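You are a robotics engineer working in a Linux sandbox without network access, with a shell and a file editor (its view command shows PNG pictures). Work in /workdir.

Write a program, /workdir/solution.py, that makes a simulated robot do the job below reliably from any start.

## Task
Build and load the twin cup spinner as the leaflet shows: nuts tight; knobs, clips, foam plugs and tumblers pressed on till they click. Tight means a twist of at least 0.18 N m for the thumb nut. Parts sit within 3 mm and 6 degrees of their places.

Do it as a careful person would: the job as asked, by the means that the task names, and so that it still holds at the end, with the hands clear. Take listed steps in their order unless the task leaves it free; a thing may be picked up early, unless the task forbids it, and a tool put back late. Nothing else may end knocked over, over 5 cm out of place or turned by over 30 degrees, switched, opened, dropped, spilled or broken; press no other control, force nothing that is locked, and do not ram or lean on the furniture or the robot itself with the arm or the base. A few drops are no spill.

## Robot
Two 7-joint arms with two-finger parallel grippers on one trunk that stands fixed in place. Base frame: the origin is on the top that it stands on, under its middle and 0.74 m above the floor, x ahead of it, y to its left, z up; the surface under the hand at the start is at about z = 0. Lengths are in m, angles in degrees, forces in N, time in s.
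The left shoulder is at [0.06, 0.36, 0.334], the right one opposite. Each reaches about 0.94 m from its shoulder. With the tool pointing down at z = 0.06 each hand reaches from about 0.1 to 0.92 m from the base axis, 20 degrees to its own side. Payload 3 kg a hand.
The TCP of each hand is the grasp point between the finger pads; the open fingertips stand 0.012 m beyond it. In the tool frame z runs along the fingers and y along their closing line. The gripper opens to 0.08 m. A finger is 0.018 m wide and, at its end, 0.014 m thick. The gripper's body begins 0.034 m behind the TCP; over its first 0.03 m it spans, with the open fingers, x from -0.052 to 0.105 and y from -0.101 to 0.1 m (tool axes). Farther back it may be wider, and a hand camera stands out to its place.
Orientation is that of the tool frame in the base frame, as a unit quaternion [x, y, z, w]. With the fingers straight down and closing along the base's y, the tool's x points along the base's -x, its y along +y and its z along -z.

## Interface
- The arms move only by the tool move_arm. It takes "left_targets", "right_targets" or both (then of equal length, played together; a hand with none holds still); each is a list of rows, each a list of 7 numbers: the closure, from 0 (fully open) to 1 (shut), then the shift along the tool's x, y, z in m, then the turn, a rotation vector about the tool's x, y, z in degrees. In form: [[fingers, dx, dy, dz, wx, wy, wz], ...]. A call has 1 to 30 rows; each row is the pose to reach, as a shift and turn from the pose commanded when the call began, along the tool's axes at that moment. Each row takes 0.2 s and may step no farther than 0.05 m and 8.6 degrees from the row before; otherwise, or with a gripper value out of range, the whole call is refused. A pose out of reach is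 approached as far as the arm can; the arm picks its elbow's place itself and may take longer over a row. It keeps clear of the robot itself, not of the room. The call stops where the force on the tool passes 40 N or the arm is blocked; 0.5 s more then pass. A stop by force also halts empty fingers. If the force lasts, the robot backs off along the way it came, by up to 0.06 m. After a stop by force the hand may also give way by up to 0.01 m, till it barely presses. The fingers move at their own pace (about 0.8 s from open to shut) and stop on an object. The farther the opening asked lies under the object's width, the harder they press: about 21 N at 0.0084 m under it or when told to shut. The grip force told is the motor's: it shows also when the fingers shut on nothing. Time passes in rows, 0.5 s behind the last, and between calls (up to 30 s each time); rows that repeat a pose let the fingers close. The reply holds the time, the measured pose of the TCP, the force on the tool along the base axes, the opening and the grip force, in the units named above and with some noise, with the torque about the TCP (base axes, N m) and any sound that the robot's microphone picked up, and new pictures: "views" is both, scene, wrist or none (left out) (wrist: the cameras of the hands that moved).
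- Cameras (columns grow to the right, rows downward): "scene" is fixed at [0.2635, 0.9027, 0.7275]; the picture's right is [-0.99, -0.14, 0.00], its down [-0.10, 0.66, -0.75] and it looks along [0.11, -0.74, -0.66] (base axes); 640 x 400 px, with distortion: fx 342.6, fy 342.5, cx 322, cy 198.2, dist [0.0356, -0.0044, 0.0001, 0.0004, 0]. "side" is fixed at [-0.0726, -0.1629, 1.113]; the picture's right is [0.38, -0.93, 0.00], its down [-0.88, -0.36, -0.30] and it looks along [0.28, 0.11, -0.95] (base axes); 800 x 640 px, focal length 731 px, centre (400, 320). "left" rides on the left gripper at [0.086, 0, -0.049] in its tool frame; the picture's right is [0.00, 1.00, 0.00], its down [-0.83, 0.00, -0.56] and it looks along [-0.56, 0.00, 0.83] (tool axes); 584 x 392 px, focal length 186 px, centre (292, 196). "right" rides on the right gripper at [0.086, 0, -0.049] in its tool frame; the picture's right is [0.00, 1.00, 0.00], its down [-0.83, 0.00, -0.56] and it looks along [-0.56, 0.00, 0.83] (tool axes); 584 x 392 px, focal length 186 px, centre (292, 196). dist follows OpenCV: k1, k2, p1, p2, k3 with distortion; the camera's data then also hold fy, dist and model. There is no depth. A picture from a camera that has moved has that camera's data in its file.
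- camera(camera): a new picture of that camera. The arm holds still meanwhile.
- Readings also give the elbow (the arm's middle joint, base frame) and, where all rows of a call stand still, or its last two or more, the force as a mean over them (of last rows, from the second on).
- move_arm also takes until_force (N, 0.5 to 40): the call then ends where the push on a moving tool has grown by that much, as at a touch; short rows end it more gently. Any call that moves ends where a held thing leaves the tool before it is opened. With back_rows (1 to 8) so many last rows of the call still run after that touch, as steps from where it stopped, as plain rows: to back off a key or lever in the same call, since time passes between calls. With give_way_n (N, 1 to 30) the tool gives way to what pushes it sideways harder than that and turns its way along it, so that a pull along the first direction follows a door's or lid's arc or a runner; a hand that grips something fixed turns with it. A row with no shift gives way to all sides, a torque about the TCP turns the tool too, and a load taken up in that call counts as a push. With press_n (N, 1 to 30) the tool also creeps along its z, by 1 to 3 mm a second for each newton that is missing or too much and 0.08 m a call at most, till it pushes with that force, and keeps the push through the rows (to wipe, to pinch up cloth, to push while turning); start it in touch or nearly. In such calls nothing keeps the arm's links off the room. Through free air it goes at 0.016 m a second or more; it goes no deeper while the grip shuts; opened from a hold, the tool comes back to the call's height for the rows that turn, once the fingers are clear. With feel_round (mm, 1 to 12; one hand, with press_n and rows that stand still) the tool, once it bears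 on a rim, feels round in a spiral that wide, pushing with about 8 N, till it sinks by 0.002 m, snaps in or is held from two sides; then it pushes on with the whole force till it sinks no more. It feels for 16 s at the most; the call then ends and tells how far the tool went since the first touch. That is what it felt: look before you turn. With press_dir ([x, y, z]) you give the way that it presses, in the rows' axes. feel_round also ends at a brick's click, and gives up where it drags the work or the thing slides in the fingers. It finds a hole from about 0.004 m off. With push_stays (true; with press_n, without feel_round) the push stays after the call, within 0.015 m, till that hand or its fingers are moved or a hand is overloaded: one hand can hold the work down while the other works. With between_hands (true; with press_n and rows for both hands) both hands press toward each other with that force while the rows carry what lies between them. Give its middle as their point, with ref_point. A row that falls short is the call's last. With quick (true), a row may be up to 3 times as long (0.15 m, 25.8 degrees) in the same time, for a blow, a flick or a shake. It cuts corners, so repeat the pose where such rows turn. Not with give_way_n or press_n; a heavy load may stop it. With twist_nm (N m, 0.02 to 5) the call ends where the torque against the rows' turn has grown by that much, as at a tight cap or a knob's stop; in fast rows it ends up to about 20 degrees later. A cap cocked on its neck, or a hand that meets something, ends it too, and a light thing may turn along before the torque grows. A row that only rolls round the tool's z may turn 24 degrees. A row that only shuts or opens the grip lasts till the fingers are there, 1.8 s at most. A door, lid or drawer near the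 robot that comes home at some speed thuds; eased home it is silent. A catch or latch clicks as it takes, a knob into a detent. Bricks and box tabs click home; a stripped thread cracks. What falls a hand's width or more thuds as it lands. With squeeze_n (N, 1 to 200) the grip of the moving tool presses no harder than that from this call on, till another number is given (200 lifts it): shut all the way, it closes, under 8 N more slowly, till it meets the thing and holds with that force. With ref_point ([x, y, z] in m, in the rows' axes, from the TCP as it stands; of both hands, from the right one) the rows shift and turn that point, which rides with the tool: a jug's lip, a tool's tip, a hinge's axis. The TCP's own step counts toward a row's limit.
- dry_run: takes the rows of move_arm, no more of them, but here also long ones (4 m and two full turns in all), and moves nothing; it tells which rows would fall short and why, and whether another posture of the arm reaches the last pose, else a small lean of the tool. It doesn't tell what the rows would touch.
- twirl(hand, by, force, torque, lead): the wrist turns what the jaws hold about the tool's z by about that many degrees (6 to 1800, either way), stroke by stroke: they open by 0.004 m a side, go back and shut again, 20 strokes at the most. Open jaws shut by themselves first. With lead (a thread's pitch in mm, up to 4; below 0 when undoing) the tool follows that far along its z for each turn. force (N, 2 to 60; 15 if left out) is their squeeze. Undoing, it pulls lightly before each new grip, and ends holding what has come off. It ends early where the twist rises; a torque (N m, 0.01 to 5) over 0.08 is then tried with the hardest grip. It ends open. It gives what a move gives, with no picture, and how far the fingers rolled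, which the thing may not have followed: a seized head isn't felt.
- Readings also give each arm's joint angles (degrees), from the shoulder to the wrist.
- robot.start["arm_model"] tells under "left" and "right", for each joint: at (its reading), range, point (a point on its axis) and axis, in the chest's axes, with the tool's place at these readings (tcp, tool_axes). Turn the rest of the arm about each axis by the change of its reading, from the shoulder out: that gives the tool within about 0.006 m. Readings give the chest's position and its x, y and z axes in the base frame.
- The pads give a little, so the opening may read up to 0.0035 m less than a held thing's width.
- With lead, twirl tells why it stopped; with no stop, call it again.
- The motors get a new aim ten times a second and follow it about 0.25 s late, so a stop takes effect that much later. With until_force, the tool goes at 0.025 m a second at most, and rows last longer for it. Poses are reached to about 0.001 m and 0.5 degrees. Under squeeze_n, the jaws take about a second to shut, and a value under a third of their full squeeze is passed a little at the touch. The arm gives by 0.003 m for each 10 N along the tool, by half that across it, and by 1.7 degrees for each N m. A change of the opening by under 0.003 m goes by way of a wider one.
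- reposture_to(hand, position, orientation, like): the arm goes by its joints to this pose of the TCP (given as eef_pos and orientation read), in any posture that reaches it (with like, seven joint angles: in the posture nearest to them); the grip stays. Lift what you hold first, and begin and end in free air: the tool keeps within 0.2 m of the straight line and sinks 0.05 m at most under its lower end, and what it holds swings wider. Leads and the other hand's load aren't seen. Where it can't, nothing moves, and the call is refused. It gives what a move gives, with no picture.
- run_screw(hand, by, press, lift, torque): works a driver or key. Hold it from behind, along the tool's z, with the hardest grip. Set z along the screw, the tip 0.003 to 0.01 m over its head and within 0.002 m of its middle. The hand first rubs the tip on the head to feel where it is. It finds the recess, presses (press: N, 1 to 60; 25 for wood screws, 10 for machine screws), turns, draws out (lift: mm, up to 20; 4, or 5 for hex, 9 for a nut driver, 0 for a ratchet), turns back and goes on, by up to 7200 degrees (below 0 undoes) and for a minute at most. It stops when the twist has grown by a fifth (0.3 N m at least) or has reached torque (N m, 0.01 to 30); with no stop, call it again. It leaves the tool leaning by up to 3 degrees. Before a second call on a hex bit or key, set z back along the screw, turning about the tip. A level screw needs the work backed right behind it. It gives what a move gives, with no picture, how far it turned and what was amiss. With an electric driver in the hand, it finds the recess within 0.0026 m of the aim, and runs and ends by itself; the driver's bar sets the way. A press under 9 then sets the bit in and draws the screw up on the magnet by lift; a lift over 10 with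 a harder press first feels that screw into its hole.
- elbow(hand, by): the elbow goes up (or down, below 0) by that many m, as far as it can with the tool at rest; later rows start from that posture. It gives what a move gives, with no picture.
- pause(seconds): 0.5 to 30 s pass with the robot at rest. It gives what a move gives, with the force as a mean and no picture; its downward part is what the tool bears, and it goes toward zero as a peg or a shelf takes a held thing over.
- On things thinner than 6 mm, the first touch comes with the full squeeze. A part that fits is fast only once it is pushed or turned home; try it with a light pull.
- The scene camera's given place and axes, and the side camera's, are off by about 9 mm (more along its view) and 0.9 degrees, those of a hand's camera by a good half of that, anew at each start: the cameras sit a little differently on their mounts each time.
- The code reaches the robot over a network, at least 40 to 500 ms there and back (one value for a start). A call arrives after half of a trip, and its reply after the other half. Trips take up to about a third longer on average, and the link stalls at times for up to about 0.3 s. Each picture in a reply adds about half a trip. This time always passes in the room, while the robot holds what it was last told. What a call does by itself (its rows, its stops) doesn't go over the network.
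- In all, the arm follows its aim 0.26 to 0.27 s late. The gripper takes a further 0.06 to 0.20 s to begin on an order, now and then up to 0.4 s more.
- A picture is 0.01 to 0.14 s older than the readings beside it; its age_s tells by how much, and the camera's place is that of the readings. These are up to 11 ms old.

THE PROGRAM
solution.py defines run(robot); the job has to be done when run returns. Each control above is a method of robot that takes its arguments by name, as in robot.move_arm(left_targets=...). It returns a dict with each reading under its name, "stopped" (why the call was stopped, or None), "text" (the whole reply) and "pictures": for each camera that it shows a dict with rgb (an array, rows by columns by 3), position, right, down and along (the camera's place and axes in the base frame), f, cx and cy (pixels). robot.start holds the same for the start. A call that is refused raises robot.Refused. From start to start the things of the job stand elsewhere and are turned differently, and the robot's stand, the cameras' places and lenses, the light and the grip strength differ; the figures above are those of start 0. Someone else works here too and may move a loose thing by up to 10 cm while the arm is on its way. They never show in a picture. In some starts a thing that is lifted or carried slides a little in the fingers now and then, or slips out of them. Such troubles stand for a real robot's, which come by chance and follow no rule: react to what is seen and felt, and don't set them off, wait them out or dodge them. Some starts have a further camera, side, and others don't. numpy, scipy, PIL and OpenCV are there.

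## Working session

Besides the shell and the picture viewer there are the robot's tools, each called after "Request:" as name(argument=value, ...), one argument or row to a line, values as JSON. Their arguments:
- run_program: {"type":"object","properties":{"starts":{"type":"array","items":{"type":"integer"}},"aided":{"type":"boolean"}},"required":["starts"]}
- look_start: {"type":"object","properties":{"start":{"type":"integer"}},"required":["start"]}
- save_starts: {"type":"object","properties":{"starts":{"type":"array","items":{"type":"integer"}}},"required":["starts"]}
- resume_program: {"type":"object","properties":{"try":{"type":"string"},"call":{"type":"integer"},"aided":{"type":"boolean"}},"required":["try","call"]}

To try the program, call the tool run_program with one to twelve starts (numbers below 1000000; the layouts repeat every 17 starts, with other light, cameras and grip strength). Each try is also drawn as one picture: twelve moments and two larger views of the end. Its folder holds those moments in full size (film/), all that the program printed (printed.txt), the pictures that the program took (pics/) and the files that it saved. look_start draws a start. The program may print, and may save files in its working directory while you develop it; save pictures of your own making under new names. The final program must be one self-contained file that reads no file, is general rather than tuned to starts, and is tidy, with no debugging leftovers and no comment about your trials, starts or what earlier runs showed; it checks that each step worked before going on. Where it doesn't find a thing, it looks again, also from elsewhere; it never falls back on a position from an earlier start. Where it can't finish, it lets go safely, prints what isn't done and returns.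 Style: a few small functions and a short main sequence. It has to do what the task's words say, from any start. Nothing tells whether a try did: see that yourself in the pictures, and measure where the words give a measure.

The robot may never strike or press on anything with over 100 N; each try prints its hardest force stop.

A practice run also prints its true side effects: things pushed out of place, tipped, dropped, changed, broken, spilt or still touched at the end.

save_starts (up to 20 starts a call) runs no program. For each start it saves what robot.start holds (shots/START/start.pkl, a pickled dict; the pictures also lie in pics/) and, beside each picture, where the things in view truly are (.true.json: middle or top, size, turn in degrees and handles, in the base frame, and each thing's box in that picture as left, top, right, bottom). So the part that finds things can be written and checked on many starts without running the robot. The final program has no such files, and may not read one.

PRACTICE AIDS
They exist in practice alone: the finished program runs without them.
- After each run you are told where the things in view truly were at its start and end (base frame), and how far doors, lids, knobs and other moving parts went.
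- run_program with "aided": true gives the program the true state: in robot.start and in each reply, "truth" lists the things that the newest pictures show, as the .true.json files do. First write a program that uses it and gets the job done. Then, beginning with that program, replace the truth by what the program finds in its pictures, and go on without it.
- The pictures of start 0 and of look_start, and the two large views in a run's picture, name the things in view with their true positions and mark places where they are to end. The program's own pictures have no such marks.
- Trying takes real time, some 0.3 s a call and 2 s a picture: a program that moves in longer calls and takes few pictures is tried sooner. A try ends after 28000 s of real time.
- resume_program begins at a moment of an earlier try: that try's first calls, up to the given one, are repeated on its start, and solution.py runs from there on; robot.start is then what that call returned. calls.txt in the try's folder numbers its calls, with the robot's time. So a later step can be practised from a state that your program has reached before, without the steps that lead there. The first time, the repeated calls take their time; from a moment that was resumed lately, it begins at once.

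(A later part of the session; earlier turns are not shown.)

```bash
cd /workdir && cat src/50_vision.py src/60_plan.py
```

```text
# ---------------------------------------------------------------- seeing

ON_BENCH = (8, 8, 0, 0, 0, 8)  # how far a fit may shift and turn a thing


COLOURS = {  # tests on the tints of red and blue and on the lightness
    'gold': lambda r, b, light: (r > 0.02) & (b < -0.09) & (r < 0.03 - b),
    'red': lambda r, b, light: (r > 0.4) & (b < 0.22 * r) & (b > -0.5 * r),
    'pink': lambda r, b, light: (r > 0.25) & (b > 0.22 * r),
    'green': lambda r, b, light: (r < -0.15) & (b < -0.1),
    'blue': lambda r, b, light: (b - r > 0.09) & (r < 0) & (b > 0),
    'black': lambda r, b, light: (light < -0.5) & (np.hypot(r, b) < 0.16),
    'white': lambda r, b, light: (light > -0.9) & (np.hypot(r, b) < 0.08),
}


def grain(tones):
    """Per pixel, how plainly an edge passes, with twice its normal's angle as the phase."""
    smooth = cv2.GaussianBlur(tones, (0, 0), 0.7)
    dx, dy = (cv2.Sobel(smooth, -1, k, 1 - k, scale=1 / 8) for k in (1, 0))
    xx, xy, yy = (cv2.GaussianBlur(a @ np.ones(3, np.float32), (0, 0), 0.8) for a in (dx * dx, dx * dy, dy * dy))
    return (xx - yy + 2j * xy) / (xx + yy + 0.05)


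def facing(normals):
    """What to multiply the grain by, so that edges with these normals count as one."""
    return (normals[..., 0] - 1j * normals[..., 1]) ** 2


class Picture:
    """A hand camera's picture and where the hand was."""

    def __init__(self, arm, shot):
        self.arm, self.rgb, self.focal = arm, shot['rgb'], shot['f']
        self.middle = np.array([shot['cx'], shot['cy']]) - 0.5
        self.tool = axes_pose(np.zeros(3), unit(np.array(shot['right'])), unit(np.array(shot['along']))) @ inv(CAMERA)
        self.tool[:3, 3] = arm.pose[:3, 3]
        half = arm.gap / 2
        fingers = [Solid(12, y, z) for thick, z in ((18, (-12, 14)), (33, (-36, -8)))
                   for y in mirrored((half - 1.5, half + thick))]
        self.hand = Thing('hand', Shape(Solid(25, 105, (-100, -32)), *fingers), self.tool)

    @property
    def camera(self):
        return self.tool @ self.arm.mount

    @cached_property
    def tones(self):
        return np.sqrt(self.rgb.astype(np.float32) + 4)

    @cached_property
    def grain(self):
        return grain(self.tones)

    @cached_property
    def clear(self):
        """Per pixel, whether the view goes past the hand."""
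        rows, columns = np.mgrid[2:self.rgb.shape[0]:4, 2:self.rgb.shape[1]:4]
        rays = np.c_[(np.c_[columns.ravel(), rows.ravel()] - self.middle) / self.focal, np.ones(rows.size)]
        seen = self.shows(apply(self.camera, 300 * rays)).reshape(rows.shape)
        return cv2.resize(seen.astype(np.float32), self.rgb.shape[1::-1])

    @cached_property
    def tints(self):
        """Per pixel, the logarithms of red and of blue against green, and of the lightness, all against the bench."""
        red, green, blue = np.log(cv2.GaussianBlur(self.rgb.astype(np.float32), (0, 0), 0.8) + 8).transpose(2, 0, 1)
        tints = np.dstack([red - green, blue - green, (red + green + blue) / 3])
        upper = tints[:300:4, ::4].reshape(-1, 3)
        return tints - np.median(upper[norm(upper[:, :2], axis=1) < 0.25], 0)

    def project(self, points):
        local = apply(inv(self.camera), points)
        return self.focal * local[..., :2] / np.maximum(local[..., 2:], 1) + self.middle

    def sample(self, field, pixels):
        columns, rows = np.moveaxis(np.rint(pixels).astype(int), -1, 0)
        return field[rows.clip(0, field.shape[0] - 1), columns.clip(0, field.shape[1] - 1)]

    def shows(self, points, hiders=()):
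        """Which points lie in the picture, with neither the hand nor these things in front."""
        pixels, eye = self.project(points), self.camera[:3, 3]
        seen = ((pixels > 4) & (pixels < np.array(self.rgb.shape[1::-1]) - 5)).all(1)
        rays = unit(points - eye)
        for thing in (self.hand, *hiders):
            to_local, offset = inv(thing.pose), thing.centre - eye
            near = seen & (offset @ offset - (rays @ offset) ** 2 < norm(thing.shape.size / 2) ** 2)
            if near.any():
                seen[near] = ~thing.shape.hides(apply(to_local, points[near]), apply(to_local, eye)[0])
        return seen

    def outline(self, shape, place, hiders=()):
        """The visible edge points of a shape at a place, with their pixels and normals in the picture."""
        points, tangents = shape.edges(apply(inv(place), self.camera[:3, 3])[0])
        points, tangents = apply(place, points), tangents @ place[:3, :3].T
        seen = self.shows(points, hiders)
        pixels = self.project(points[seen])
        return points[seen], pixels, unit(self.project(points[seen] + tangents[seen]) - pixels)[:, ::-1] * (1, -1)

    def edge_offsets(self, pixels, normals, reach):
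        """How far along each normal the likeliest edge lies, and how plain it is (0 to 1)."""
        steps = np.arange(-reach - 2, reach + 2.1, 0.5)
        line = pixels[:, None] + steps[:, None] * normals[:, None]
        beside = (normals[:, ::-1] * (1, -1))[:, None]
        profile = sum(cv2.remap(self.tones, (line + k * beside).astype(np.float32), None, cv2.INTER_CUBIC,
                                borderMode=cv2.BORDER_REPLICATE) for k in (-1, 0, 1)) / 3
        slope = norm(cv2.filter2D(profile, -1, np.array([[-0.1, -0.3, -0.35, 0, 0.35, 0.3, 0.1]])), axis=2)
        before, here, after = slope[:, 3:-5], slope[:, 4:-4], slope[:, 5:-3]
        merit = np.where((here >= before) & (here > after), np.minimum(here, 2), 0)
        best = np.arange(len(merit)), (merit * np.exp(-1.4 * (steps[4:-4] / reach) ** 2)).argmax(1)
        fine = (before - after)[best] / 4 / np.minimum((before - 2 * here + after)[best], -1e-6)
        return steps[4:-4][best[1]] + fine.clip(-0.5, 0.5), ((merit[best] - 0.1) / 0.5).clip(0, 1)


def fit(thing, pictures, play=ON_BENCH, hiders=(), reaches=(5, 3, 2, 1.5), axes=np.eye(3), calibrate=()):
    """Moves a thing, and the mounts of the listed arms' cameras, till its edges match the pictures.

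    Returns the share of its edges that is found there."""
    play = np.r_[play, [5, 5, 5, 0.6, 0.6, 0.6] * len(calibrate)]
    total, found = np.zeros(len(play)), 0.0
    for reach in reaches:
        rows, offsets, weights, centre = [], [], [], thing.centre
        for picture in pictures:
            points, pixels, normals = picture.outline(thing.shape, thing.pose, hiders)
            if len(points) < 8:
                continue
            camera = picture.camera
            local = apply(inv(camera), points)
            pull = np.c_[normals, -(normals * local[:, :2]).sum(1) / local[:, 2]] * picture.focal / local[:, 2:]
            world = pull @ camera[:3, :3].T
            mount = -np.c_[pull, np.radians(np.cross(local, pull))]
            rows.append(np.hstack([world @ axes, np.radians(np.cross(points - centre, world)) @ axes]
                                  + [mount * (arm is picture.arm) for arm in calibrate]) * play)
            offset, weight = picture.edge_offsets(pixels, normals, reach)
            offsets.append(offset), weights.append(weight)
        if not rows:
            return 0.0
        rows, offsets, weights = map(np.concatenate, (rows, offsets, weights))
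        step = np.zeros(len(play))
        for _ in range(8):
            trust = weights / (1 + ((offsets - rows @ step) * 4 / reach) ** 2)
            step = np.linalg.solve(rows.T * trust @ rows + np.eye(len(play)), rows.T @ (trust * offsets) - total)
        total += step
        found = np.mean(weights * np.exp(-(offsets - rows @ step) ** 2))
        shift, turn, *mounts = (step * play).reshape(-1, 3)
        thing.pose = pose(axes @ shift) @ turn_about(centre, axes @ turn) @ thing.pose
        for k, arm in enumerate(calibrate):
            arm.mount = arm.mount @ pose(*mounts[2 * k:2 * k + 2])
    return found


def likeness(thing, pictures, hiders=()):
    """How well a thing's edges and colours match the pictures (0 to 1); None if they show too little of it."""
    edges, colours = [], []
    for picture in pictures:
        points, pixels, normals = picture.outline(thing.shape, thing.pose, hiders)
        edges.append((picture.sample(picture.grain, pixels) * facing(normals)).real)
        for colour, points in thing.shape.patches:
            points = points[~thing.shape.hides(points, apply(inv(thing.pose), picture.camera[:3, 3])[0])]
            points = apply(thing.pose, points)
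            tints = picture.sample(picture.tints, picture.project(points[picture.shows(points, hiders)]))
            colours.append((colour, COLOURS[colour](*tints.T)))
    shares = [np.concatenate([hits for c, hits in colours if c == colour]) for colour in {c for c, _ in colours}]
    edges = np.concatenate(edges)
    if len(edges) < 25 or not any(map(len, shares)):
        return None
    return edges.mean() * min(1.0, *(hits.mean() / 0.55 for hits in shares if len(hits)))


class Overhead:
    """Pictures of a patch of the bench, merged into views from straight above for any height."""

    def __init__(self, pictures, low, high, step=3.0):
        self.pictures, self.step, self.layers = pictures, step, {}
        self.grid = np.stack(np.meshgrid(*(np.arange(a, b, step) for a, b in zip(low, high)), 0), -1)[:, :, 0]

    def layer(self, height, colour=None):
        """The share of the pictures that show this colour at this height, or else the grain there."""
        if (height, colour) not in self.layers:
            points, total, weights = self.grid + height * Z, 0, 1e-3
            for picture in self.pictures:
                pixels = picture.project(points).astype(np.float32)
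                weight = cv2.remap(picture.clear, pixels, None, cv2.INTER_LINEAR)
                weight *= (300 / norm(points - picture.camera[:3, 3], axis=-1)) ** 2
                view = cv2.remap(picture.tints if colour else picture.tones, pixels, None, cv2.INTER_LINEAR)
                total = total + weight * (COLOURS[colour](*view.transpose(2, 0, 1)) if colour else grain(view))
                weights = weights + weight
            self.layers[height, colour] = (total / (weights + 0.15)).astype(np.float32 if colour else np.complex64)
        return self.layers[height, colour]

    def gather(self, points, cells, colour=None):
        """The layers' values at these points (rows) round each cell (columns)."""
        offsets = np.rint(points[:, :2] / self.step).astype(int) @ (1, self.grid.shape[1])
        return np.array([self.layer(height, colour).take(cells + offset, mode='clip')
                         for height, offset in zip(np.rint(points[:, 2] / 5) * 5, offsets)])

    def places(self, shape, rest, yaws, count):
        """The poses in which a shape, resting so, best matches from above."""
        points, tangents = shape.edges(apply(inv(rest), 3000 * Z)[0])
        up, tangents = rest[2, :3], tangents @ rest[:3, :3].T
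        top = np.flatnonzero((abs(tangents[:, 2]) < 0.2) & (shape.distance(points + 2.5 * up) > 0.05))
        top = top[::len(top) // 90 + 1]
        points, normals = apply(rest, points[top]), np.cross(tangents[top], Z)
        colour, patch = min(shape.patches, key=lambda entry: entry[0] in ('white', 'black'))
        patch = apply(rest, patch[~shape.hides(patch, apply(inv(rest), 3000 * Z)[0])])
        patch = patch[::len(patch) // 12 + 1]
        reach = int(norm(points[:, :2], axis=1).max() / self.step) + 1
        busy = cv2.blur(abs(self.layer(np.rint(points[:, 2].max() / 5) * 5)), (2 * reach, 2 * reach))
        cells, found = np.flatnonzero(busy > 0.04), []
        for yaw in yaws:
            turn = pose(turn=yaw * Z)
            score = self.gather(apply(turn, patch), cells, colour).mean(0)
            near, score = cells[score > 0.3], score[score > 0.3].clip(max=0.6)
            score *= (facing(apply(turn, normals)) @ self.gather(apply(turn, points), near)).real / len(points)
            found += [(score[k], near[k], turn) for k in np.argsort(-score)[:60] if score[k] > 0.04]
        places, probes = [], shape.skin[::len(shape.skin) // 40 + 1]
        for score, cell, turn in sorted(found, key=lambda entry: -entry[0])[:600]:
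            place = turn @ rest
            place[:3, 3] += self.grid.reshape(-1, 3)[cell]
            if len(places) < count and all(shape.distance(apply(inv(p) @ place, probes)).max() > 8 for p in places):
                places.append(place)
        return places


def overlap(thing, others):
    points = np.vstack([thing.shape.skin[::3], [solid.centre for solid in thing.shape.solids]])
    return clearance(apply(thing.pose, points)[None], others)[0] < -3 or any(
        norm(thing.centre - other.centre) < 15 for other in others)


def search(shape, view, known, count=1, rests=(np.eye(4),), span=360, least=0.25):
    """The best matches of a shape that stand clear of the known things and of each other."""
    matches = []
    for rest in rests:
        yaws = np.arange(0, span, np.degrees(2 * view.step / norm(shape.size[:2]) * 1.5)) if span else [0]
        for place in view.places(shape, rest, yaws, 2 * count + 4):
            thing = Thing('match', shape, place)
            if not overlap(thing, known):
                fit(thing, view.pictures, hiders=known, reaches=(1.3 * view.step, 3, 2))
                matches.append((likeness(thing, view.pictures, known) or 0, thing))
    found = []
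    for score, thing in sorted(matches, key=lambda match: -match[0]):
        thing.score = score
        if score > least and len(found) < count and not overlap(thing, known + found):
            found.append(thing)
    return found



# ---------------------------------------------------------------- planning a move

SET_DOWN = 8 * Z


class Way:
    """Tool poses from free air down to a part or its place, the posture to start in, and the fingers' opening."""

    def __init__(self, site, k, arm, cost, posture):
        self.part, self.grasp, self.path, self.gap = site.part, site.holds[site.groups[k]], site.paths[k], site.gaps[k]
        self.arm, self.cost, self.posture, self.entry = arm, cost, posture, site.entry
        self.place = site.seats[k] @ inv(self.grasp.tool)


def raised(tools, heights):
    tools = np.array(tools)
    tools[..., 2, 3] += heights
    return tools


def lifts(cell, tools, part, lowest):
    """How far to rise from these poses so that hand and load pass over whatever stands near."""
    near = [thing for thing in cell.parts if thing.pose is not None and thing is not part
            and norm((thing.centre - tools[:, :3, 3].mean(0))[:2]) < 260]
    ceiling = max([apply(thing.pose, thing.shape.corners)[:, 2].max() for thing in near] + [20]) + 25
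    return np.maximum(ceiling - np.minimum(apply(tools, hand_points(40)[::12])[..., 2].min(1), lowest), 55)


def hand_costs(cell, paths, gaps, part):
    """What it costs to bring the hand along each path, for want of room; infinite if there is too little."""
    flat = [thing for thing in cell.obstacles(part) if thing.name in ('bench', 'plate')]
    others = [thing for thing in cell.obstacles(part) if thing not in flat]
    costs = np.full(len(paths), np.inf)
    for gap in set(gaps):
        live = np.flatnonzero((gaps == gap) & (paths[:, -1, 2, 2] < 0.05) & (abs(paths[:, -1, 2, 1]) < 0.5))
        for stride, steps in ((9, [-1]), (1, [-1]), (2, range(1, paths.shape[1] - 1))):
            for chunk in np.array_split(live, len(live) * len(steps) // (60 * stride) + 1) if len(live) else ():
                points = apply(paths[chunk][:, steps], hand_points(gap)[::stride]).reshape(len(chunk), -1, 3)
                room = clearance(points, others)
                cost = np.where((room > 1.5) & (clearance(points, flat) > 1.5), 4 * np.maximum(10 - room, 0), np.inf)
                costs[chunk] = cost if stride == 9 else np.maximum(costs[chunk], cost)
            live = live[np.isfinite(costs[live])]
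    return costs


def usable_grasps(part):
    """The grasps in which the hand touches the part with its pads alone."""
    return [grasp for grasp in part.kind.grasps
            if part.shape.distance(apply(grasp.tool, hand_points(grasp.width + 5))).min() > 1.8]


class Site:
    """The paths by which a hand gets at a part in some pose: down, then against the entry, then round by a sweep."""

    def __init__(self, cell, part, holds, place, entry=0 * Z, sweep=0):
        seats = (place @ part.kind.turns @ np.array([grasp.tool for grasp in holds])[:, None]).reshape(-1, 4, 4)
        self.part, self.holds, self.seats, self.entry = part, holds, seats, entry
        self.groups = np.repeat(np.arange(len(holds)), len(part.kind.turns))
        entries = pose(entry) @ seats
        heights = lifts(cell, entries, part, apply(pose(entry) @ place, part.shape.skin)[:, 2].min())
        stops = [raised(entries, height) for height in (heights, (heights + 22) / 2, 22, 0)]
        stops += [pose(entry / 2) @ seats, seats] if entry.any() else []
        stops += [turn_about(place[:3, 3], -turn * Z) @ seats for turn in np.linspace(0, sweep, 5)[1:] if sweep]
        self.paths, self.gaps = np.stack(stops, 1), np.array([grasp.width + 7.0 for grasp in holds])[self.groups]
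        self.costs = hand_costs(cell, self.paths, self.gaps, part)
        if not entry.any():
            roomy = np.flatnonzero(np.isfinite(self.costs))
            roomy = roomy[hand_costs(cell, self.paths[roomy], self.gaps[roomy] + 9, part) < self.costs[roomy] + 12]
            self.gaps[roomy] += 9
            self.costs[roomy] -= 12
        self.costs += np.array([grasp.cost / 2 for grasp in holds])[self.groups]
        for tool in cell.failures:
            apart = (inv(tool) @ self.paths[:, 3] - np.eye(4))[:, :3] / (0.6, 0.6, 0.6, 30)
            self.costs += 70 * np.exp(-(apart ** 2).sum((1, 2)))
        self.open = set(self.groups[np.isfinite(self.costs)])

    def ways(self, arm, wanted=None):
        """An arm's ways along the open paths, with any grasp or with the wanted ones."""
        live = np.flatnonzero(np.isfinite(self.costs) & np.isin(self.groups, list(wanted or self.open)))
        costs, postures, which = arm.ways(self.paths[live], self.costs[live], self.groups[live])
        return [Way(self, k, arm, cost, posture) for k, cost, posture in zip(live[which], costs, postures)]


def nearest(ways):
    return min(ways, key=lambda way: way.cost + distance_in_joints(way.posture, way.arm.posture), default=None)


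def plan_move(cell, source, target):
    """The cheapest move from one site to another by either arm: its cost and its two ways, which may be None."""
    best, shared = (np.inf, None, None), source.open & target.open
    for arm in sorted(cell.arms, key=lambda arm: abs(norm((target.paths[0, -1, :3, 3] - arm.points[1])[:2]) - 480)):
        takes = source.ways(arm, shared) if shared and best[0] > 80 else []
        puts = target.ways(arm, {source.holds.index(way.grasp) for way in takes}) if takes else []
        if puts:
            first, last = (np.array([way.posture for way in ways]) for ways in (takes, puts))
            costs = np.array([[a.cost + b.cost if a.grasp is b.grasp else np.inf for b in puts] for a in takes])
            costs += distance_in_joints(first[:, None], last) + 0.3 * distance_in_joints(first, arm.posture)[:, None]
            i, j = np.unravel_index(costs.argmin(), costs.shape)
            best = min(best, (costs[i, j], takes[i], puts[j]), key=lambda move: move[0])
    return best


def free_places(cell, part, near):
    """Poses in which a part could rest on a free spot of the bench, those near a point first."""
    spots = np.array(list(itertools.product(range(180, 620, 30), range(-900, 700, 30), [25.0])))
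    others = [thing for thing in cell.obstacles(part) if thing.name != 'bench']
    room = clearance(spots[:, None] - 22 * Z, others, norm(part.shape.size[:2]) / 2)
    spots, taken = spots[room > 12][np.argsort((norm(spots - near, axis=1) - 8 * room)[room > 12])], []
    for spot in spots * (1, 1, 0):
        if len(taken) < 8 and all(norm(spot - other) > 110 for other in taken):
            taken.append(spot)
            for rest, yaw in itertools.product(part.kind.rests, range(0, 360 // part.kind.folds, 45)):
                place = pose(spot, yaw * Z) @ rest
                yield pose((spot - apply(place, part.shape.centre)[0]) * (1, 1, 0)) @ place


def plan_relay(cell, source, target):
    """The first of two moves by way of a free spot, for a part that no single grasp gets to its place."""
    part = source.part
    within_reach = all(any(site.ways(arm) for arm in cell.arms) for site in (source, target))
    for place in free_places(cell, part, (part.centre + target.seats[0, :3, 3]) / 2) if within_reach else ():
        relay = Site(cell, part, source.holds, place)
        if source.open & relay.open and plan_move(cell, relay, target)[1]:
            move = plan_move(cell, source, Site(cell, part, source.holds, place, SET_DOWN))
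            if move[1]:
                return move
    return np.inf, None, None


def plan_aside(cell, part):
    """A move that takes one of a part's loose neighbours out of the way."""
    loose = [other for other in cell.parts if other.place is None and 0 < norm(other.centre - part.centre) < 170]
    for other in sorted(loose, key=lambda other: norm(other.centre - part.centre) - other.shape.size[2]):
        source = Site(cell, other, usable_grasps(other), other.pose)
        for place in free_places(cell, other, other.centre) if source.open else ():
            if norm(place[:3, 3] - part.centre) > 180:
                move = plan_move(cell, source, Site(cell, other, source.holds, place, SET_DOWN))
                if move[1]:
                    return move
    return np.inf, None, None


def plan_strokes(cell, nut, seat):
    """The way to a nut that leaves the hand the widest sweep, and that sweep."""
    holds = [Grasp(pose(turn=turn * Z) @ grasp.tool, grasp.width, grasp.cost)
             for grasp in usable_grasps(nut) for turn in (0, 7.5)]
    for sweep in (75, 60, 45, 30, 15):
        site = Site(cell, nut, holds, seat, NUT_TRAVEL * Z, sweep)
        way = nearest([way for arm in cell.arms for way in site.ways(arm)])
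        if way:
            return way, sweep
    raise Trouble('no hand can turn the nut')
```

```bash
cd /workdir && cat src/70_survey.py src/80_skills.py
```

```text
# ---------------------------------------------------------------- looking round

def look(arm):
    return Picture(arm, arm.cell.robot.camera(camera=arm.name)['pictures'][arm.name])


def view(arms, eye, target):
    """A picture of a target from this eye, by whichever of the arms gets there best; None if none does."""
    sight = unit(target - eye)
    camera = axes_pose(eye, unit(np.cross(sight, Y + 0.01)), sight)
    tools = np.array([camera @ pose(turn=roll * Z) @ inv(pose(CAMERA[:3, 3], -22 * Y)) for roll in range(0, 360, 20)])
    options = [(arm, *arm.best_posture(tools)) for arm in arms if not arm.load]
    for arm, _, posture, tool in sorted(options, key=lambda o: o[1] + distance_in_joints(o[0].other.posture, o[0].other.home)):
        if posture is not None:
            try:
                arm.go(posture, tool)
                return look(arm)
            except Trouble as trouble:
                print('Looking from elsewhere:', trouble)
    return None


def views(arms, centre, stations, count):
    """So many pictures from stations round a centre, each given by the eye's offset and the target's."""
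    pictures = (view(arms, centre + station[:3], centre + (*station[3:], 0)) for station in np.array(stations, float))
    found = list(itertools.islice(filter(None, pictures), count))
    if not found:
        raise Trouble('no camera gets there')
    return found


def block(name, x, y, top):
    return Thing(name, Shape(Solid(x, y, (0, top))), pose())


def edge_response(pictures, lines, along):
    """How plainly each line (a row of points on the bench) shows as an edge."""
    total, count, points = 0, 20, lines.reshape(-1, 3)
    for picture in pictures:
        seen = picture.shows(points) & (norm(points - picture.camera[:3, 3], axis=1) < 850)
        pixels = picture.project(points)
        response = -(picture.sample(picture.grain, pixels) * facing(unit(picture.project(points + along) - pixels))).real
        total, count = (a + b.reshape(len(lines), -1).sum(1) for a, b in ((total, response * seen), (count, seen)))
    return total / count


def find_walls(cell, pictures):
    """Takes a wall to stand behind the bench's far edge and beside its right one."""
    middle = cell.plate.pose[:3, 3] * (1, 1, 0)
    for name, outward, along, span, offsets in (('back', X, Y, (220, 700), np.r_[-600:-230:15, 230:600:15]),
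                                                ('side', -Y, X, (430, 800), np.r_[-300:330:15])):
        distances = np.arange(*span, 2.0)
        response = edge_response(pictures, middle + distances[:, None, None] * outward + offsets[:, None] * along, along)
        distance = distances[response.argmax()] if response.max() > 0.15 else span[1]
        wall = Shape(Solid((8, 2000), 2000, (0, 2000)))
        cell.room[name] = Thing('wall', wall, axes_pose(middle + distance * outward, outward, Z))


def find_plate(cell):
    """Looks the bench over from high up and returns the pictures once they show the plate."""
    pictures = []
    for x, y in ((330, 0), (330, 300), (480, -150)):
        for arm, side in zip(cell.arms, (100, -330)):
            pictures += filter(None, [view([arm], np.array([x, y + side, 420.0]), np.array([x + 20, y + side, 0.0]))])
        found = search(PLATE, Overhead(pictures, (0, -900), (800, 700), 6), [], least=0.2) if pictures else []
        if found:
            cell.plate.pose = found[0].pose
            return pictures
    raise Trouble('the plate was not found')


def calibrate(cell, pictures):
    """Finds the cameras' mounts and the plate's pose together, and settles which end of the plate is which."""
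    trials = []
    for start in (cell.plate.pose, cell.plate.pose @ pose(turn=180 * Z)):
        cell.plate.pose = start
        for arm in cell.arms:
            arm.mount = CAMERA
        found = fit(cell.plate, pictures, (8, 8, 0, 0, 0, 4), reaches=(10, 7, 5, 3, 2, 1.5, 1.5), calibrate=cell.arms)
        trials.append((found, cell.plate.pose, [arm.mount for arm in cell.arms]))
    found, cell.plate.pose, mounts = max(trials, key=lambda trial: trial[0])
    for arm, mount in zip(cell.arms, mounts):
        arm.mount = mount
    if found < 0.3:
        raise Trouble('the plate does not match its model')


def find_leaflet(cell, pictures):
    middle, rests = cell.plate.pose[:2, 3], [pose(turn=yaw * Z) @ LEAN for yaw in (-4, 0, 4)]
    found = search(LEAFLET, Overhead(pictures, middle + (0, -300), middle + (400, 300), 5), [cell.plate], 1, rests, 0)
    if not found:
        raise Trouble('the leaflet was not found')
    cell.room['leaflet'] = Thing('leaflet', LEAFLET_STAND, found[0].pose)


def find_parts(cell, overheads, rests=slice(1)):
    """Looks in views from above for the parts that are astray, resting in the chosen ways."""
    for name in SEARCH_ORDER:
        kind, wanted = KINDS[name], [part for part in cell.parts if part.astray and part.name == name]
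        known = [thing for thing in cell.obstacles() if thing.name not in ('bench', 'wall', 'unseen', 'rack')]
        found, span = [], 0 if kind.folds == ROUND and rests == slice(1) else 360 // min(kind.folds, 2)
        for overhead in overheads if wanted else ():
            found += search(kind.shape, overhead, known + found, len(wanted), kind.rests[rests], span, 0.6 * kind.likeness)
            if sum(match.score > 0.8 * kind.likeness for match in found) >= len(wanted):
                overheads = sorted(overheads, key=lambda other: other is not overhead)
                break
        for part, match in zip(wanted, sorted(found, key=lambda match: -match.score)):
            part.pose, part.astray = match.pose, False


def scan_sides(cell, shift=0):
    """Views from above of the bench on either side of the plate."""
    overheads = []
    for side in (1, -1):
        centre = np.array([360 + shift, cell.plate.pose[1, 3] + 370 * side, 0])
        stations = np.array([(0, -170, 265, 0, -40), (-20, -20, 335, 0, 0), (-110, 60, 280, -70, 0),
                             (90, 50, 280, 60, 0), (190, -30, 290, 190, 0)]) * (1, side, 1, 1, side)
        overheads.append(Overhead(views(cell.arms, centre, stations, 5), (60, centre[1] - 290), (740, centre[1] + 290)))
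    return overheads


def survey(cell):
    """Finds the plate, the walls, the leaflet and all the parts."""
    cell.room = {'unseen': block('unseen', (100, 2000), 2000, 135), 'leaflet': block('leaflet', (400, 2000), 2000, 280),
                 'back': block('wall', (680, 2000), 2000, 2000), 'side': block('wall', 2000, (-2000, -530), 2000)}
    cell.choose_homes()
    pictures = find_plate(cell)
    find_walls(cell, pictures)
    x, y = cell.plate.pose[:2, 3]
    cell.room['leaflet'] = block('leaflet', (x + 200, 2000), (y - 300, y + 300), 270)
    stations = np.array([(-30, 60, 260, 0, 0), (50, -100, 240, 0, 0), (-80, 200, 240, 0, 50), (0, 280, 260, 0, 60),
                         (-60, -40, 300, 0, 0), (40, 140, 300, 0, 0)])
    close = [picture for arm, side in zip(cell.arms, (1, -1))
             for picture in views([arm], np.array([x, y, 0]), stations * (1, side, 1, 1, side), 3)]
    calibrate(cell, close)
    find_leaflet(cell, close)
    cell.parts = [Part(name) for name, _ in leaflet_steps()]
    for shift in (0, -50):
        overheads = scan_sides(cell, shift)
        find_walls(cell, [picture for overhead in overheads for picture in overhead.pictures])
        find_parts(cell, overheads + [Overhead(close, (60, y - 200), (740, y + 200))])
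        if not any(part.astray for part in cell.parts):
            break
    else:
        raise Trouble('not found: ' + ', '.join(part.name for part in cell.parts if part.astray))
    first, second = (part.pose for part in cell.parts if 'arm' in part.name)
    cell.room['rack'] = Thing('rack', RACK, pose((second - first)[:3, 3] / 2 - first[2, 3] * Z) @ first)
    del cell.room['unseen']
    cell.choose_homes()


def seek(cell, part):
    """Finds a part that has been moved or dropped: near where it last was, or else anywhere on the bench."""
    centre = part.centre * (1, 1, 0)
    cell.room['unseen'] = block('unseen', centre[0] + np.array([-200, 200]), centre[1] + np.array([-200, 200]), 135)
    stations = [(0, 0, 270, 0, 0), (-110, 50, 250, -20, 0), (70, -100, 250, 0, -20), (70, 110, 250, 0, 20),
                (-80, -110, 270, 0, 0), (150, 0, 290, 30, 0), (0, 200, 300, 0, 30), (0, -200, 300, 0, -30)]
    try:
        for wide in (False, True):
            overheads = scan_sides(cell) if wide else [
                Overhead(views(cell.arms, centre, stations, 4), centre[:2] - 240, centre[:2] + 240)]
            find_parts(cell, overheads)
            if not part.astray:
                return
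    finally:
        del cell.room['unseen']
    raise Trouble(f'the {part.name} is lost')


# ---------------------------------------------------------------- handling the parts

def misfit(part, first, second):
    """How far (mm) and by what angle two poses of a part differ; a round part's own turn doesn't count."""
    step = inv(first) @ second
    turn = np.degrees(np.arccos(min(step[2, 2], 1))) if part.kind.folds == ROUND else norm(turn_of(step))
    return np.array([norm(apply(step, part.shape.centre) - part.shape.centre), turn])


def others(cell, *but):
    return [part for part in cell.parts if part not in but and not part.astray]


def refit(thing, picture, hiders, play, least):
    """Fits a thing that stands on the bench anew; a change of less than so many mm isn't taken up."""
    before = thing.pose
    found = fit(thing, [picture], play, hiders, (8, 5, 3, 2, 1.5))
    after, thing.pose = raised(thing.pose, before[2, 3] - thing.pose[2, 3]), before
    if found > 0.25 and misfit(thing, before, after) @ (1, norm(thing.shape.size[:2]) / 150) >= least:
        thing.pose = after


def spot(cell, part, picture, least=0.0):
    """Fits a loose part anew, and marks it as astray if it doesn't show."""
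    before, hiders = part.pose, others(cell, part)
    refit(part, picture, hiders, (8, 8, 0.5, 0, 0, 8), least)
    seen = Thing(part.name, part.shape, part.pose)
    fit(seen, [picture], (1, 1, 1, 0, 0, 1), hiders, (4, 2))
    score = likeness(seen, [picture], hiders)
    if score is not None and score < 0.4 * part.kind.likeness:
        part.pose, part.astray = before, True
        raise Trouble(f'the {part.name} is not where it was')


def locate_plate(cell, picture, least=0.0):
    """Fits the plate anew and takes the fitted parts along."""
    refit(cell.plate, picture, others(cell), (4, 4, 0.7, 0, 0, 2), least)
    for part in cell.parts:
        if part.place is not None:
            part.pose = cell.plate.pose @ part.place


def see_load(arm, picture, guess):
    """The load's pose in the tool frame as the picture has it."""
    load = Thing('load', arm.load.shape, picture.tool @ guess)
    fit(load, [picture], (3, 0, 3, 0, 4, 0), reaches=(12, 8, 5, 3, 2), axes=picture.tool[:3, :3])
    return inv(picture.tool) @ load.pose


def check_hold(arm, picture):
    """Follows the load if it has slid in the fingers."""
    if abs(arm.gap - arm.held_gap) > 4:
        raise Trouble(f'the {arm.load.name} has left the fingers')
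    seen = see_load(arm, picture, arm.seen)
    if (misfit(arm.load, arm.seen, seen) > (2.5, 4)).any():
        arm.hold, arm.seen = seen @ inv(arm.seen) @ arm.hold, seen
    arm.load.pose = picture.tool @ arm.hold


def approach(way):
    """Brings the hand to the start of a way."""
    way.arm.cell.attempt = way.path[3]
    way.arm.go(way.posture, way.path[0])


def descend(arm, tool):
    """Goes on gently toward the work, noting the way back."""
    arm.trail.append(arm.pose)
    if not arm.slide(tool, until_force=4):
        raise Trouble(f'the {arm.name} hand met something')


def back_out(arm):
    while arm.trail:
        arm.slide(arm.trail.pop())


def settle(arm, tool, direction):
    """Hops to and fro along a direction till the tool stands squarely on the line through this pose."""
    for _ in range(10):
        error = (tool - arm.pose)[:3, 3]
        along = error @ direction
        if norm(error - along * direction) < 0.5 and norm(turn_of(inv(arm.pose) @ tool)) < 0.5:
            return
        arm.checked(arm.play([pose((np.copysign(1.5, along) - along) * direction) @ tool]))


def push(arm, direction, force, seat, **options):
    """Presses along a direction till the tool sinks no more or is past its seat; tells whether a click was heard."""
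    clicked = False
    for _ in range(12):
        before = arm.pose
        rows = int(np.clip((seat - before)[:3, 3] @ direction / (0.4 * force), 0, 22)) + 6
        reply = arm.checked(arm.still(rows, press_n=force, press_dir=(direction @ before[:3, :3]).tolist(), **options))
        clicked |= bool(re.search('heard:.*(snap|click)', reply['text']))
        if (arm.pose - before)[:3, 3] @ direction < 0.7 or (arm.pose - seat)[:3, 3] @ direction > 3:
            break
    return clicked


def take(cell, way):
    """Picks a part up, steering by what the hand's camera shows."""
    arm, part = way.arm, way.part
    part.pose = way.place
    arm.jaws(way.gap)
    approach(way)
    for height, least in ((22, 0), (0, 3)):
        spot(cell, part, look(arm), least)
        if (misfit(part, way.place, part.pose) > (6, 8)).any():
            raise Trouble(f'the {part.name} stands elsewhere')
        descend(arm, raised(part.pose @ way.grasp.tool, height))
    arm.checked(arm.jaws(0))
    if abs(arm.gap + 1 - way.grasp.width) > 3.5:
        arm.jaws(way.gap)
        part.astray = True
        raise Trouble(f'the fingers missed the {part.name}')
    slid = inv(arm.pose) @ part.pose @ way.grasp.tool
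    arm.hold = pose(slid[:3, 3] * (1, 0, 1), turn_of(slid) * Y) @ inv(way.grasp.tool)
    arm.load, arm.held_gap, arm.trail = part, arm.gap, arm.trail[:1]
    arm.seen = see_load(arm, look(arm), arm.hold)
    back_out(arm)


def bring(cell, way, goal):
    """Carries the load to where it meets its goal, a function, and returns the tool's pose for the seat."""
    arm = way.arm
    approach(way)
    for height, least in ((22, 0), (0, 2), (None, 2)):
        picture = look(arm)
        check_hold(arm, picture)
        locate_plate(cell, picture, least)
        seat = goal() @ inv(arm.hold)
        if norm((seat - way.path[-1])[:3, 3]) > 8 or norm(turn_of(inv(seat) @ way.path[-1])) > 6:
            raise Trouble(f'the way for the {way.part.name} has changed')
        if height is not None:
            descend(arm, raised(pose(way.entry) @ seat, height))
    return seat


def release(arm, gap):
    arm.checked(arm.jaws(gap))
    arm.load.pose, arm.load = arm.pose @ arm.hold, None


def set_down(cell, way):
    """Puts the load on the bench."""
    push(way.arm, -Z, 4, bring(cell, way, lambda: way.place))
    release(way.arm, way.gap)
    way.part.pose = way.place
    back_out(way.arm)


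def mount(cell, way):
    """Presses the load into its place on the plate and lets go once it sits there."""
    arm, part, direction = way.arm, way.part, -unit(way.entry)
    place = inv(cell.plate.pose) @ way.place
    seat = bring(cell, way, lambda: cell.plate.pose @ place)
    settle(arm, pose(way.entry) @ seat, direction)
    arm.trail.append(arm.pose)
    clicked = push(arm, direction, 4, seat)
    for force, options in ((part.kind.force, {}), (part.kind.force, {'feel_round': 4}), (2 * part.kind.force, {})):
        clicked |= push(arm, direction, force, seat, **options)
        if (seat - arm.pose)[:3, 3] @ direction < 1.8 and clicked >= part.kind.clicks:
            release(arm, way.gap)
            part.place = place
            part.pose = cell.plate.pose @ place
            return back_out(arm)
    raise Trouble(f'the {part.name} did not go home')


def stroke(arm, start, sweep, gap):
    """Opens, swings back to the start, grips the nut and turns it; returns the twist at the end."""
    now = arm.pose
    commanded = now @ pose(-(arm.read('force') @ now[:3, :3]) * (0.15, 0.15, 0.3) * (norm(arm.read('force')) > 2))
    back = [commanded] + between(commanded, start, 25, 8.3)
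    onward = [start] + between(start, turn_about(start[:3, 3], -sweep * Z) @ start, 25, 8.3)
    closures = [1 - gap / OPEN] * len(back) + [0.8] * (len(onward) + 2)
    arm.checked(arm.play(back + onward + onward[-1:] * 2, closures, commanded))
    if not 22 < arm.gap < 28:
        raise Trouble('the fingers missed the nut')
    return arm.read('torque')[2]


def tighten(cell, nut):
    """Runs a nut down its stud, stroke by stroke, till it is tight."""
    way, sweep = plan_strokes(cell, nut, pose(-NUT_TRAVEL * Z) @ nut.pose)
    arm, start = way.arm, inv(cell.plate.pose) @ way.place @ way.grasp.tool
    arm.jaws(way.gap)
    approach(way)
    locate_plate(cell, look(arm))
    descend(arm, cell.plate.pose @ start)
    for count in range(1, int(600 * NUT_TRAVEL / sweep)):
        if stroke(arm, cell.plate.pose @ start, sweep, way.gap) > TIGHT:
            nut.place = pose(-NUT_TRAVEL * Z) @ nut.place
            arm.jaws(way.gap)
            return back_out(arm)
        if count % 8 == 0:
            locate_plate(cell, look(arm), 1.5)
    raise Trouble('the nut does not get tight')


def hand_space():
    """Points in the plate's frame that hand and wrist take up in the usual grasps, grasp by grasp."""
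    points = np.vstack([hand_points(40)[::9], cylinder(58, (-250, -130)).skin(45)])
    tools = [pose((x, lane, z), lane / 60 * yaw * Z) @ pose(turn=tilt * Y) @ axes_pose(0 * Z, -np.sign(tilt) * X, -Z)
             for lane in (-60, 60) for x, z, tilt, yaw in ((-170, 30, -36, 25), (-170, 30, -36, -10), (-170, 30, -36, -45),
                                                          (-15, 62, 15, 0), (100, 26, 15, 0), (230, 68, 45, 0))]
    return apply(np.array(tools), points)


def drag_options(cell, origin):
    """Drags by a stud that leave the hands more room and the plate near its first pose, the best first."""
    fixed = [thing for thing in cell.obstacles(cell.plate, *cell.parts) if thing.name != 'bench']
    staying = [part for part in cell.parts if part.name not in ('motor', 'bridge', 'nut')]
    space, rim, options = hand_space(), PLATE.solids[0].outline(15)[0], []

    def want(place):
        lacks = np.r_[25 - clearance(apply(place, space), fixed), 8 - clearance(apply(place, space[[0, 1, 2, 6, 7, 8]]), staying)]
        return (np.maximum(lacks, 0) ** 2).sum() / 20

    now = want(cell.plate.pose)
    for stud, dx, dy in itertools.product(STUDS, range(-36, 37, 18), range(-72, 73, 12)) if now > 35 else ():
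        shift, across = np.array([dx, dy, 0.0]), np.cross(Z, stud)
        place = cell.plate.pose @ pose(shift) @ turn_about(stud, np.degrees(across @ shift / (DRAG_LEVER ** 2 + stud @ stud)) * Z)
        if (misfit(cell.plate, origin, place) < (42, 17)).all() and clearance(apply(place, rim)[None], fixed + cell.parts)[0] > 5:
            options.append((want(place) + norm(shift) / 4 + 35, stud, place))
    return [option[1:] for option in sorted(options, key=lambda option: option[0]) if option[0] < now]


def drag_plate(cell, way, goal):
    arm = way.arm
    arm.jaws(way.gap)
    approach(way)
    locate_plate(cell, look(arm))
    descend(arm, cell.plate.pose @ way.grasp.tool)
    arm.checked(arm.jaws(0))
    if arm.gap > 3:
        before = arm.pose
        arm.slide(goal @ way.grasp.tool, until_force=20)
        motion = arm.pose @ inv(before)
        cell.plate.pose, arm.trail = motion @ cell.plate.pose, [motion @ arm.trail[0]]
    arm.jaws(way.gap)
    back_out(arm)
    picture = look(arm)
    for _ in range(3):
        locate_plate(cell, picture)


def make_room(cell, origin):
    """Slides the bare plate a little, held by a stud, if it lies too near a base or the leaflet."""
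    for _ in range(2):
        for stud, goal in drag_options(cell, origin)[:12]:
            holds = [grasp for closing in (X, Y) for rise, pitches in ((23, (-15, 0, 15)), (25, (-30, 30)))
                     for grasp in grasps([stud + rise * Z], 6, closing, pitches)]
            way = plan_move(cell, *(Site(cell, cell.plate, holds, place) for place in (cell.plate.pose, goal)))[1]
            if way:
                drag_plate(cell, way, goal)
                break
```

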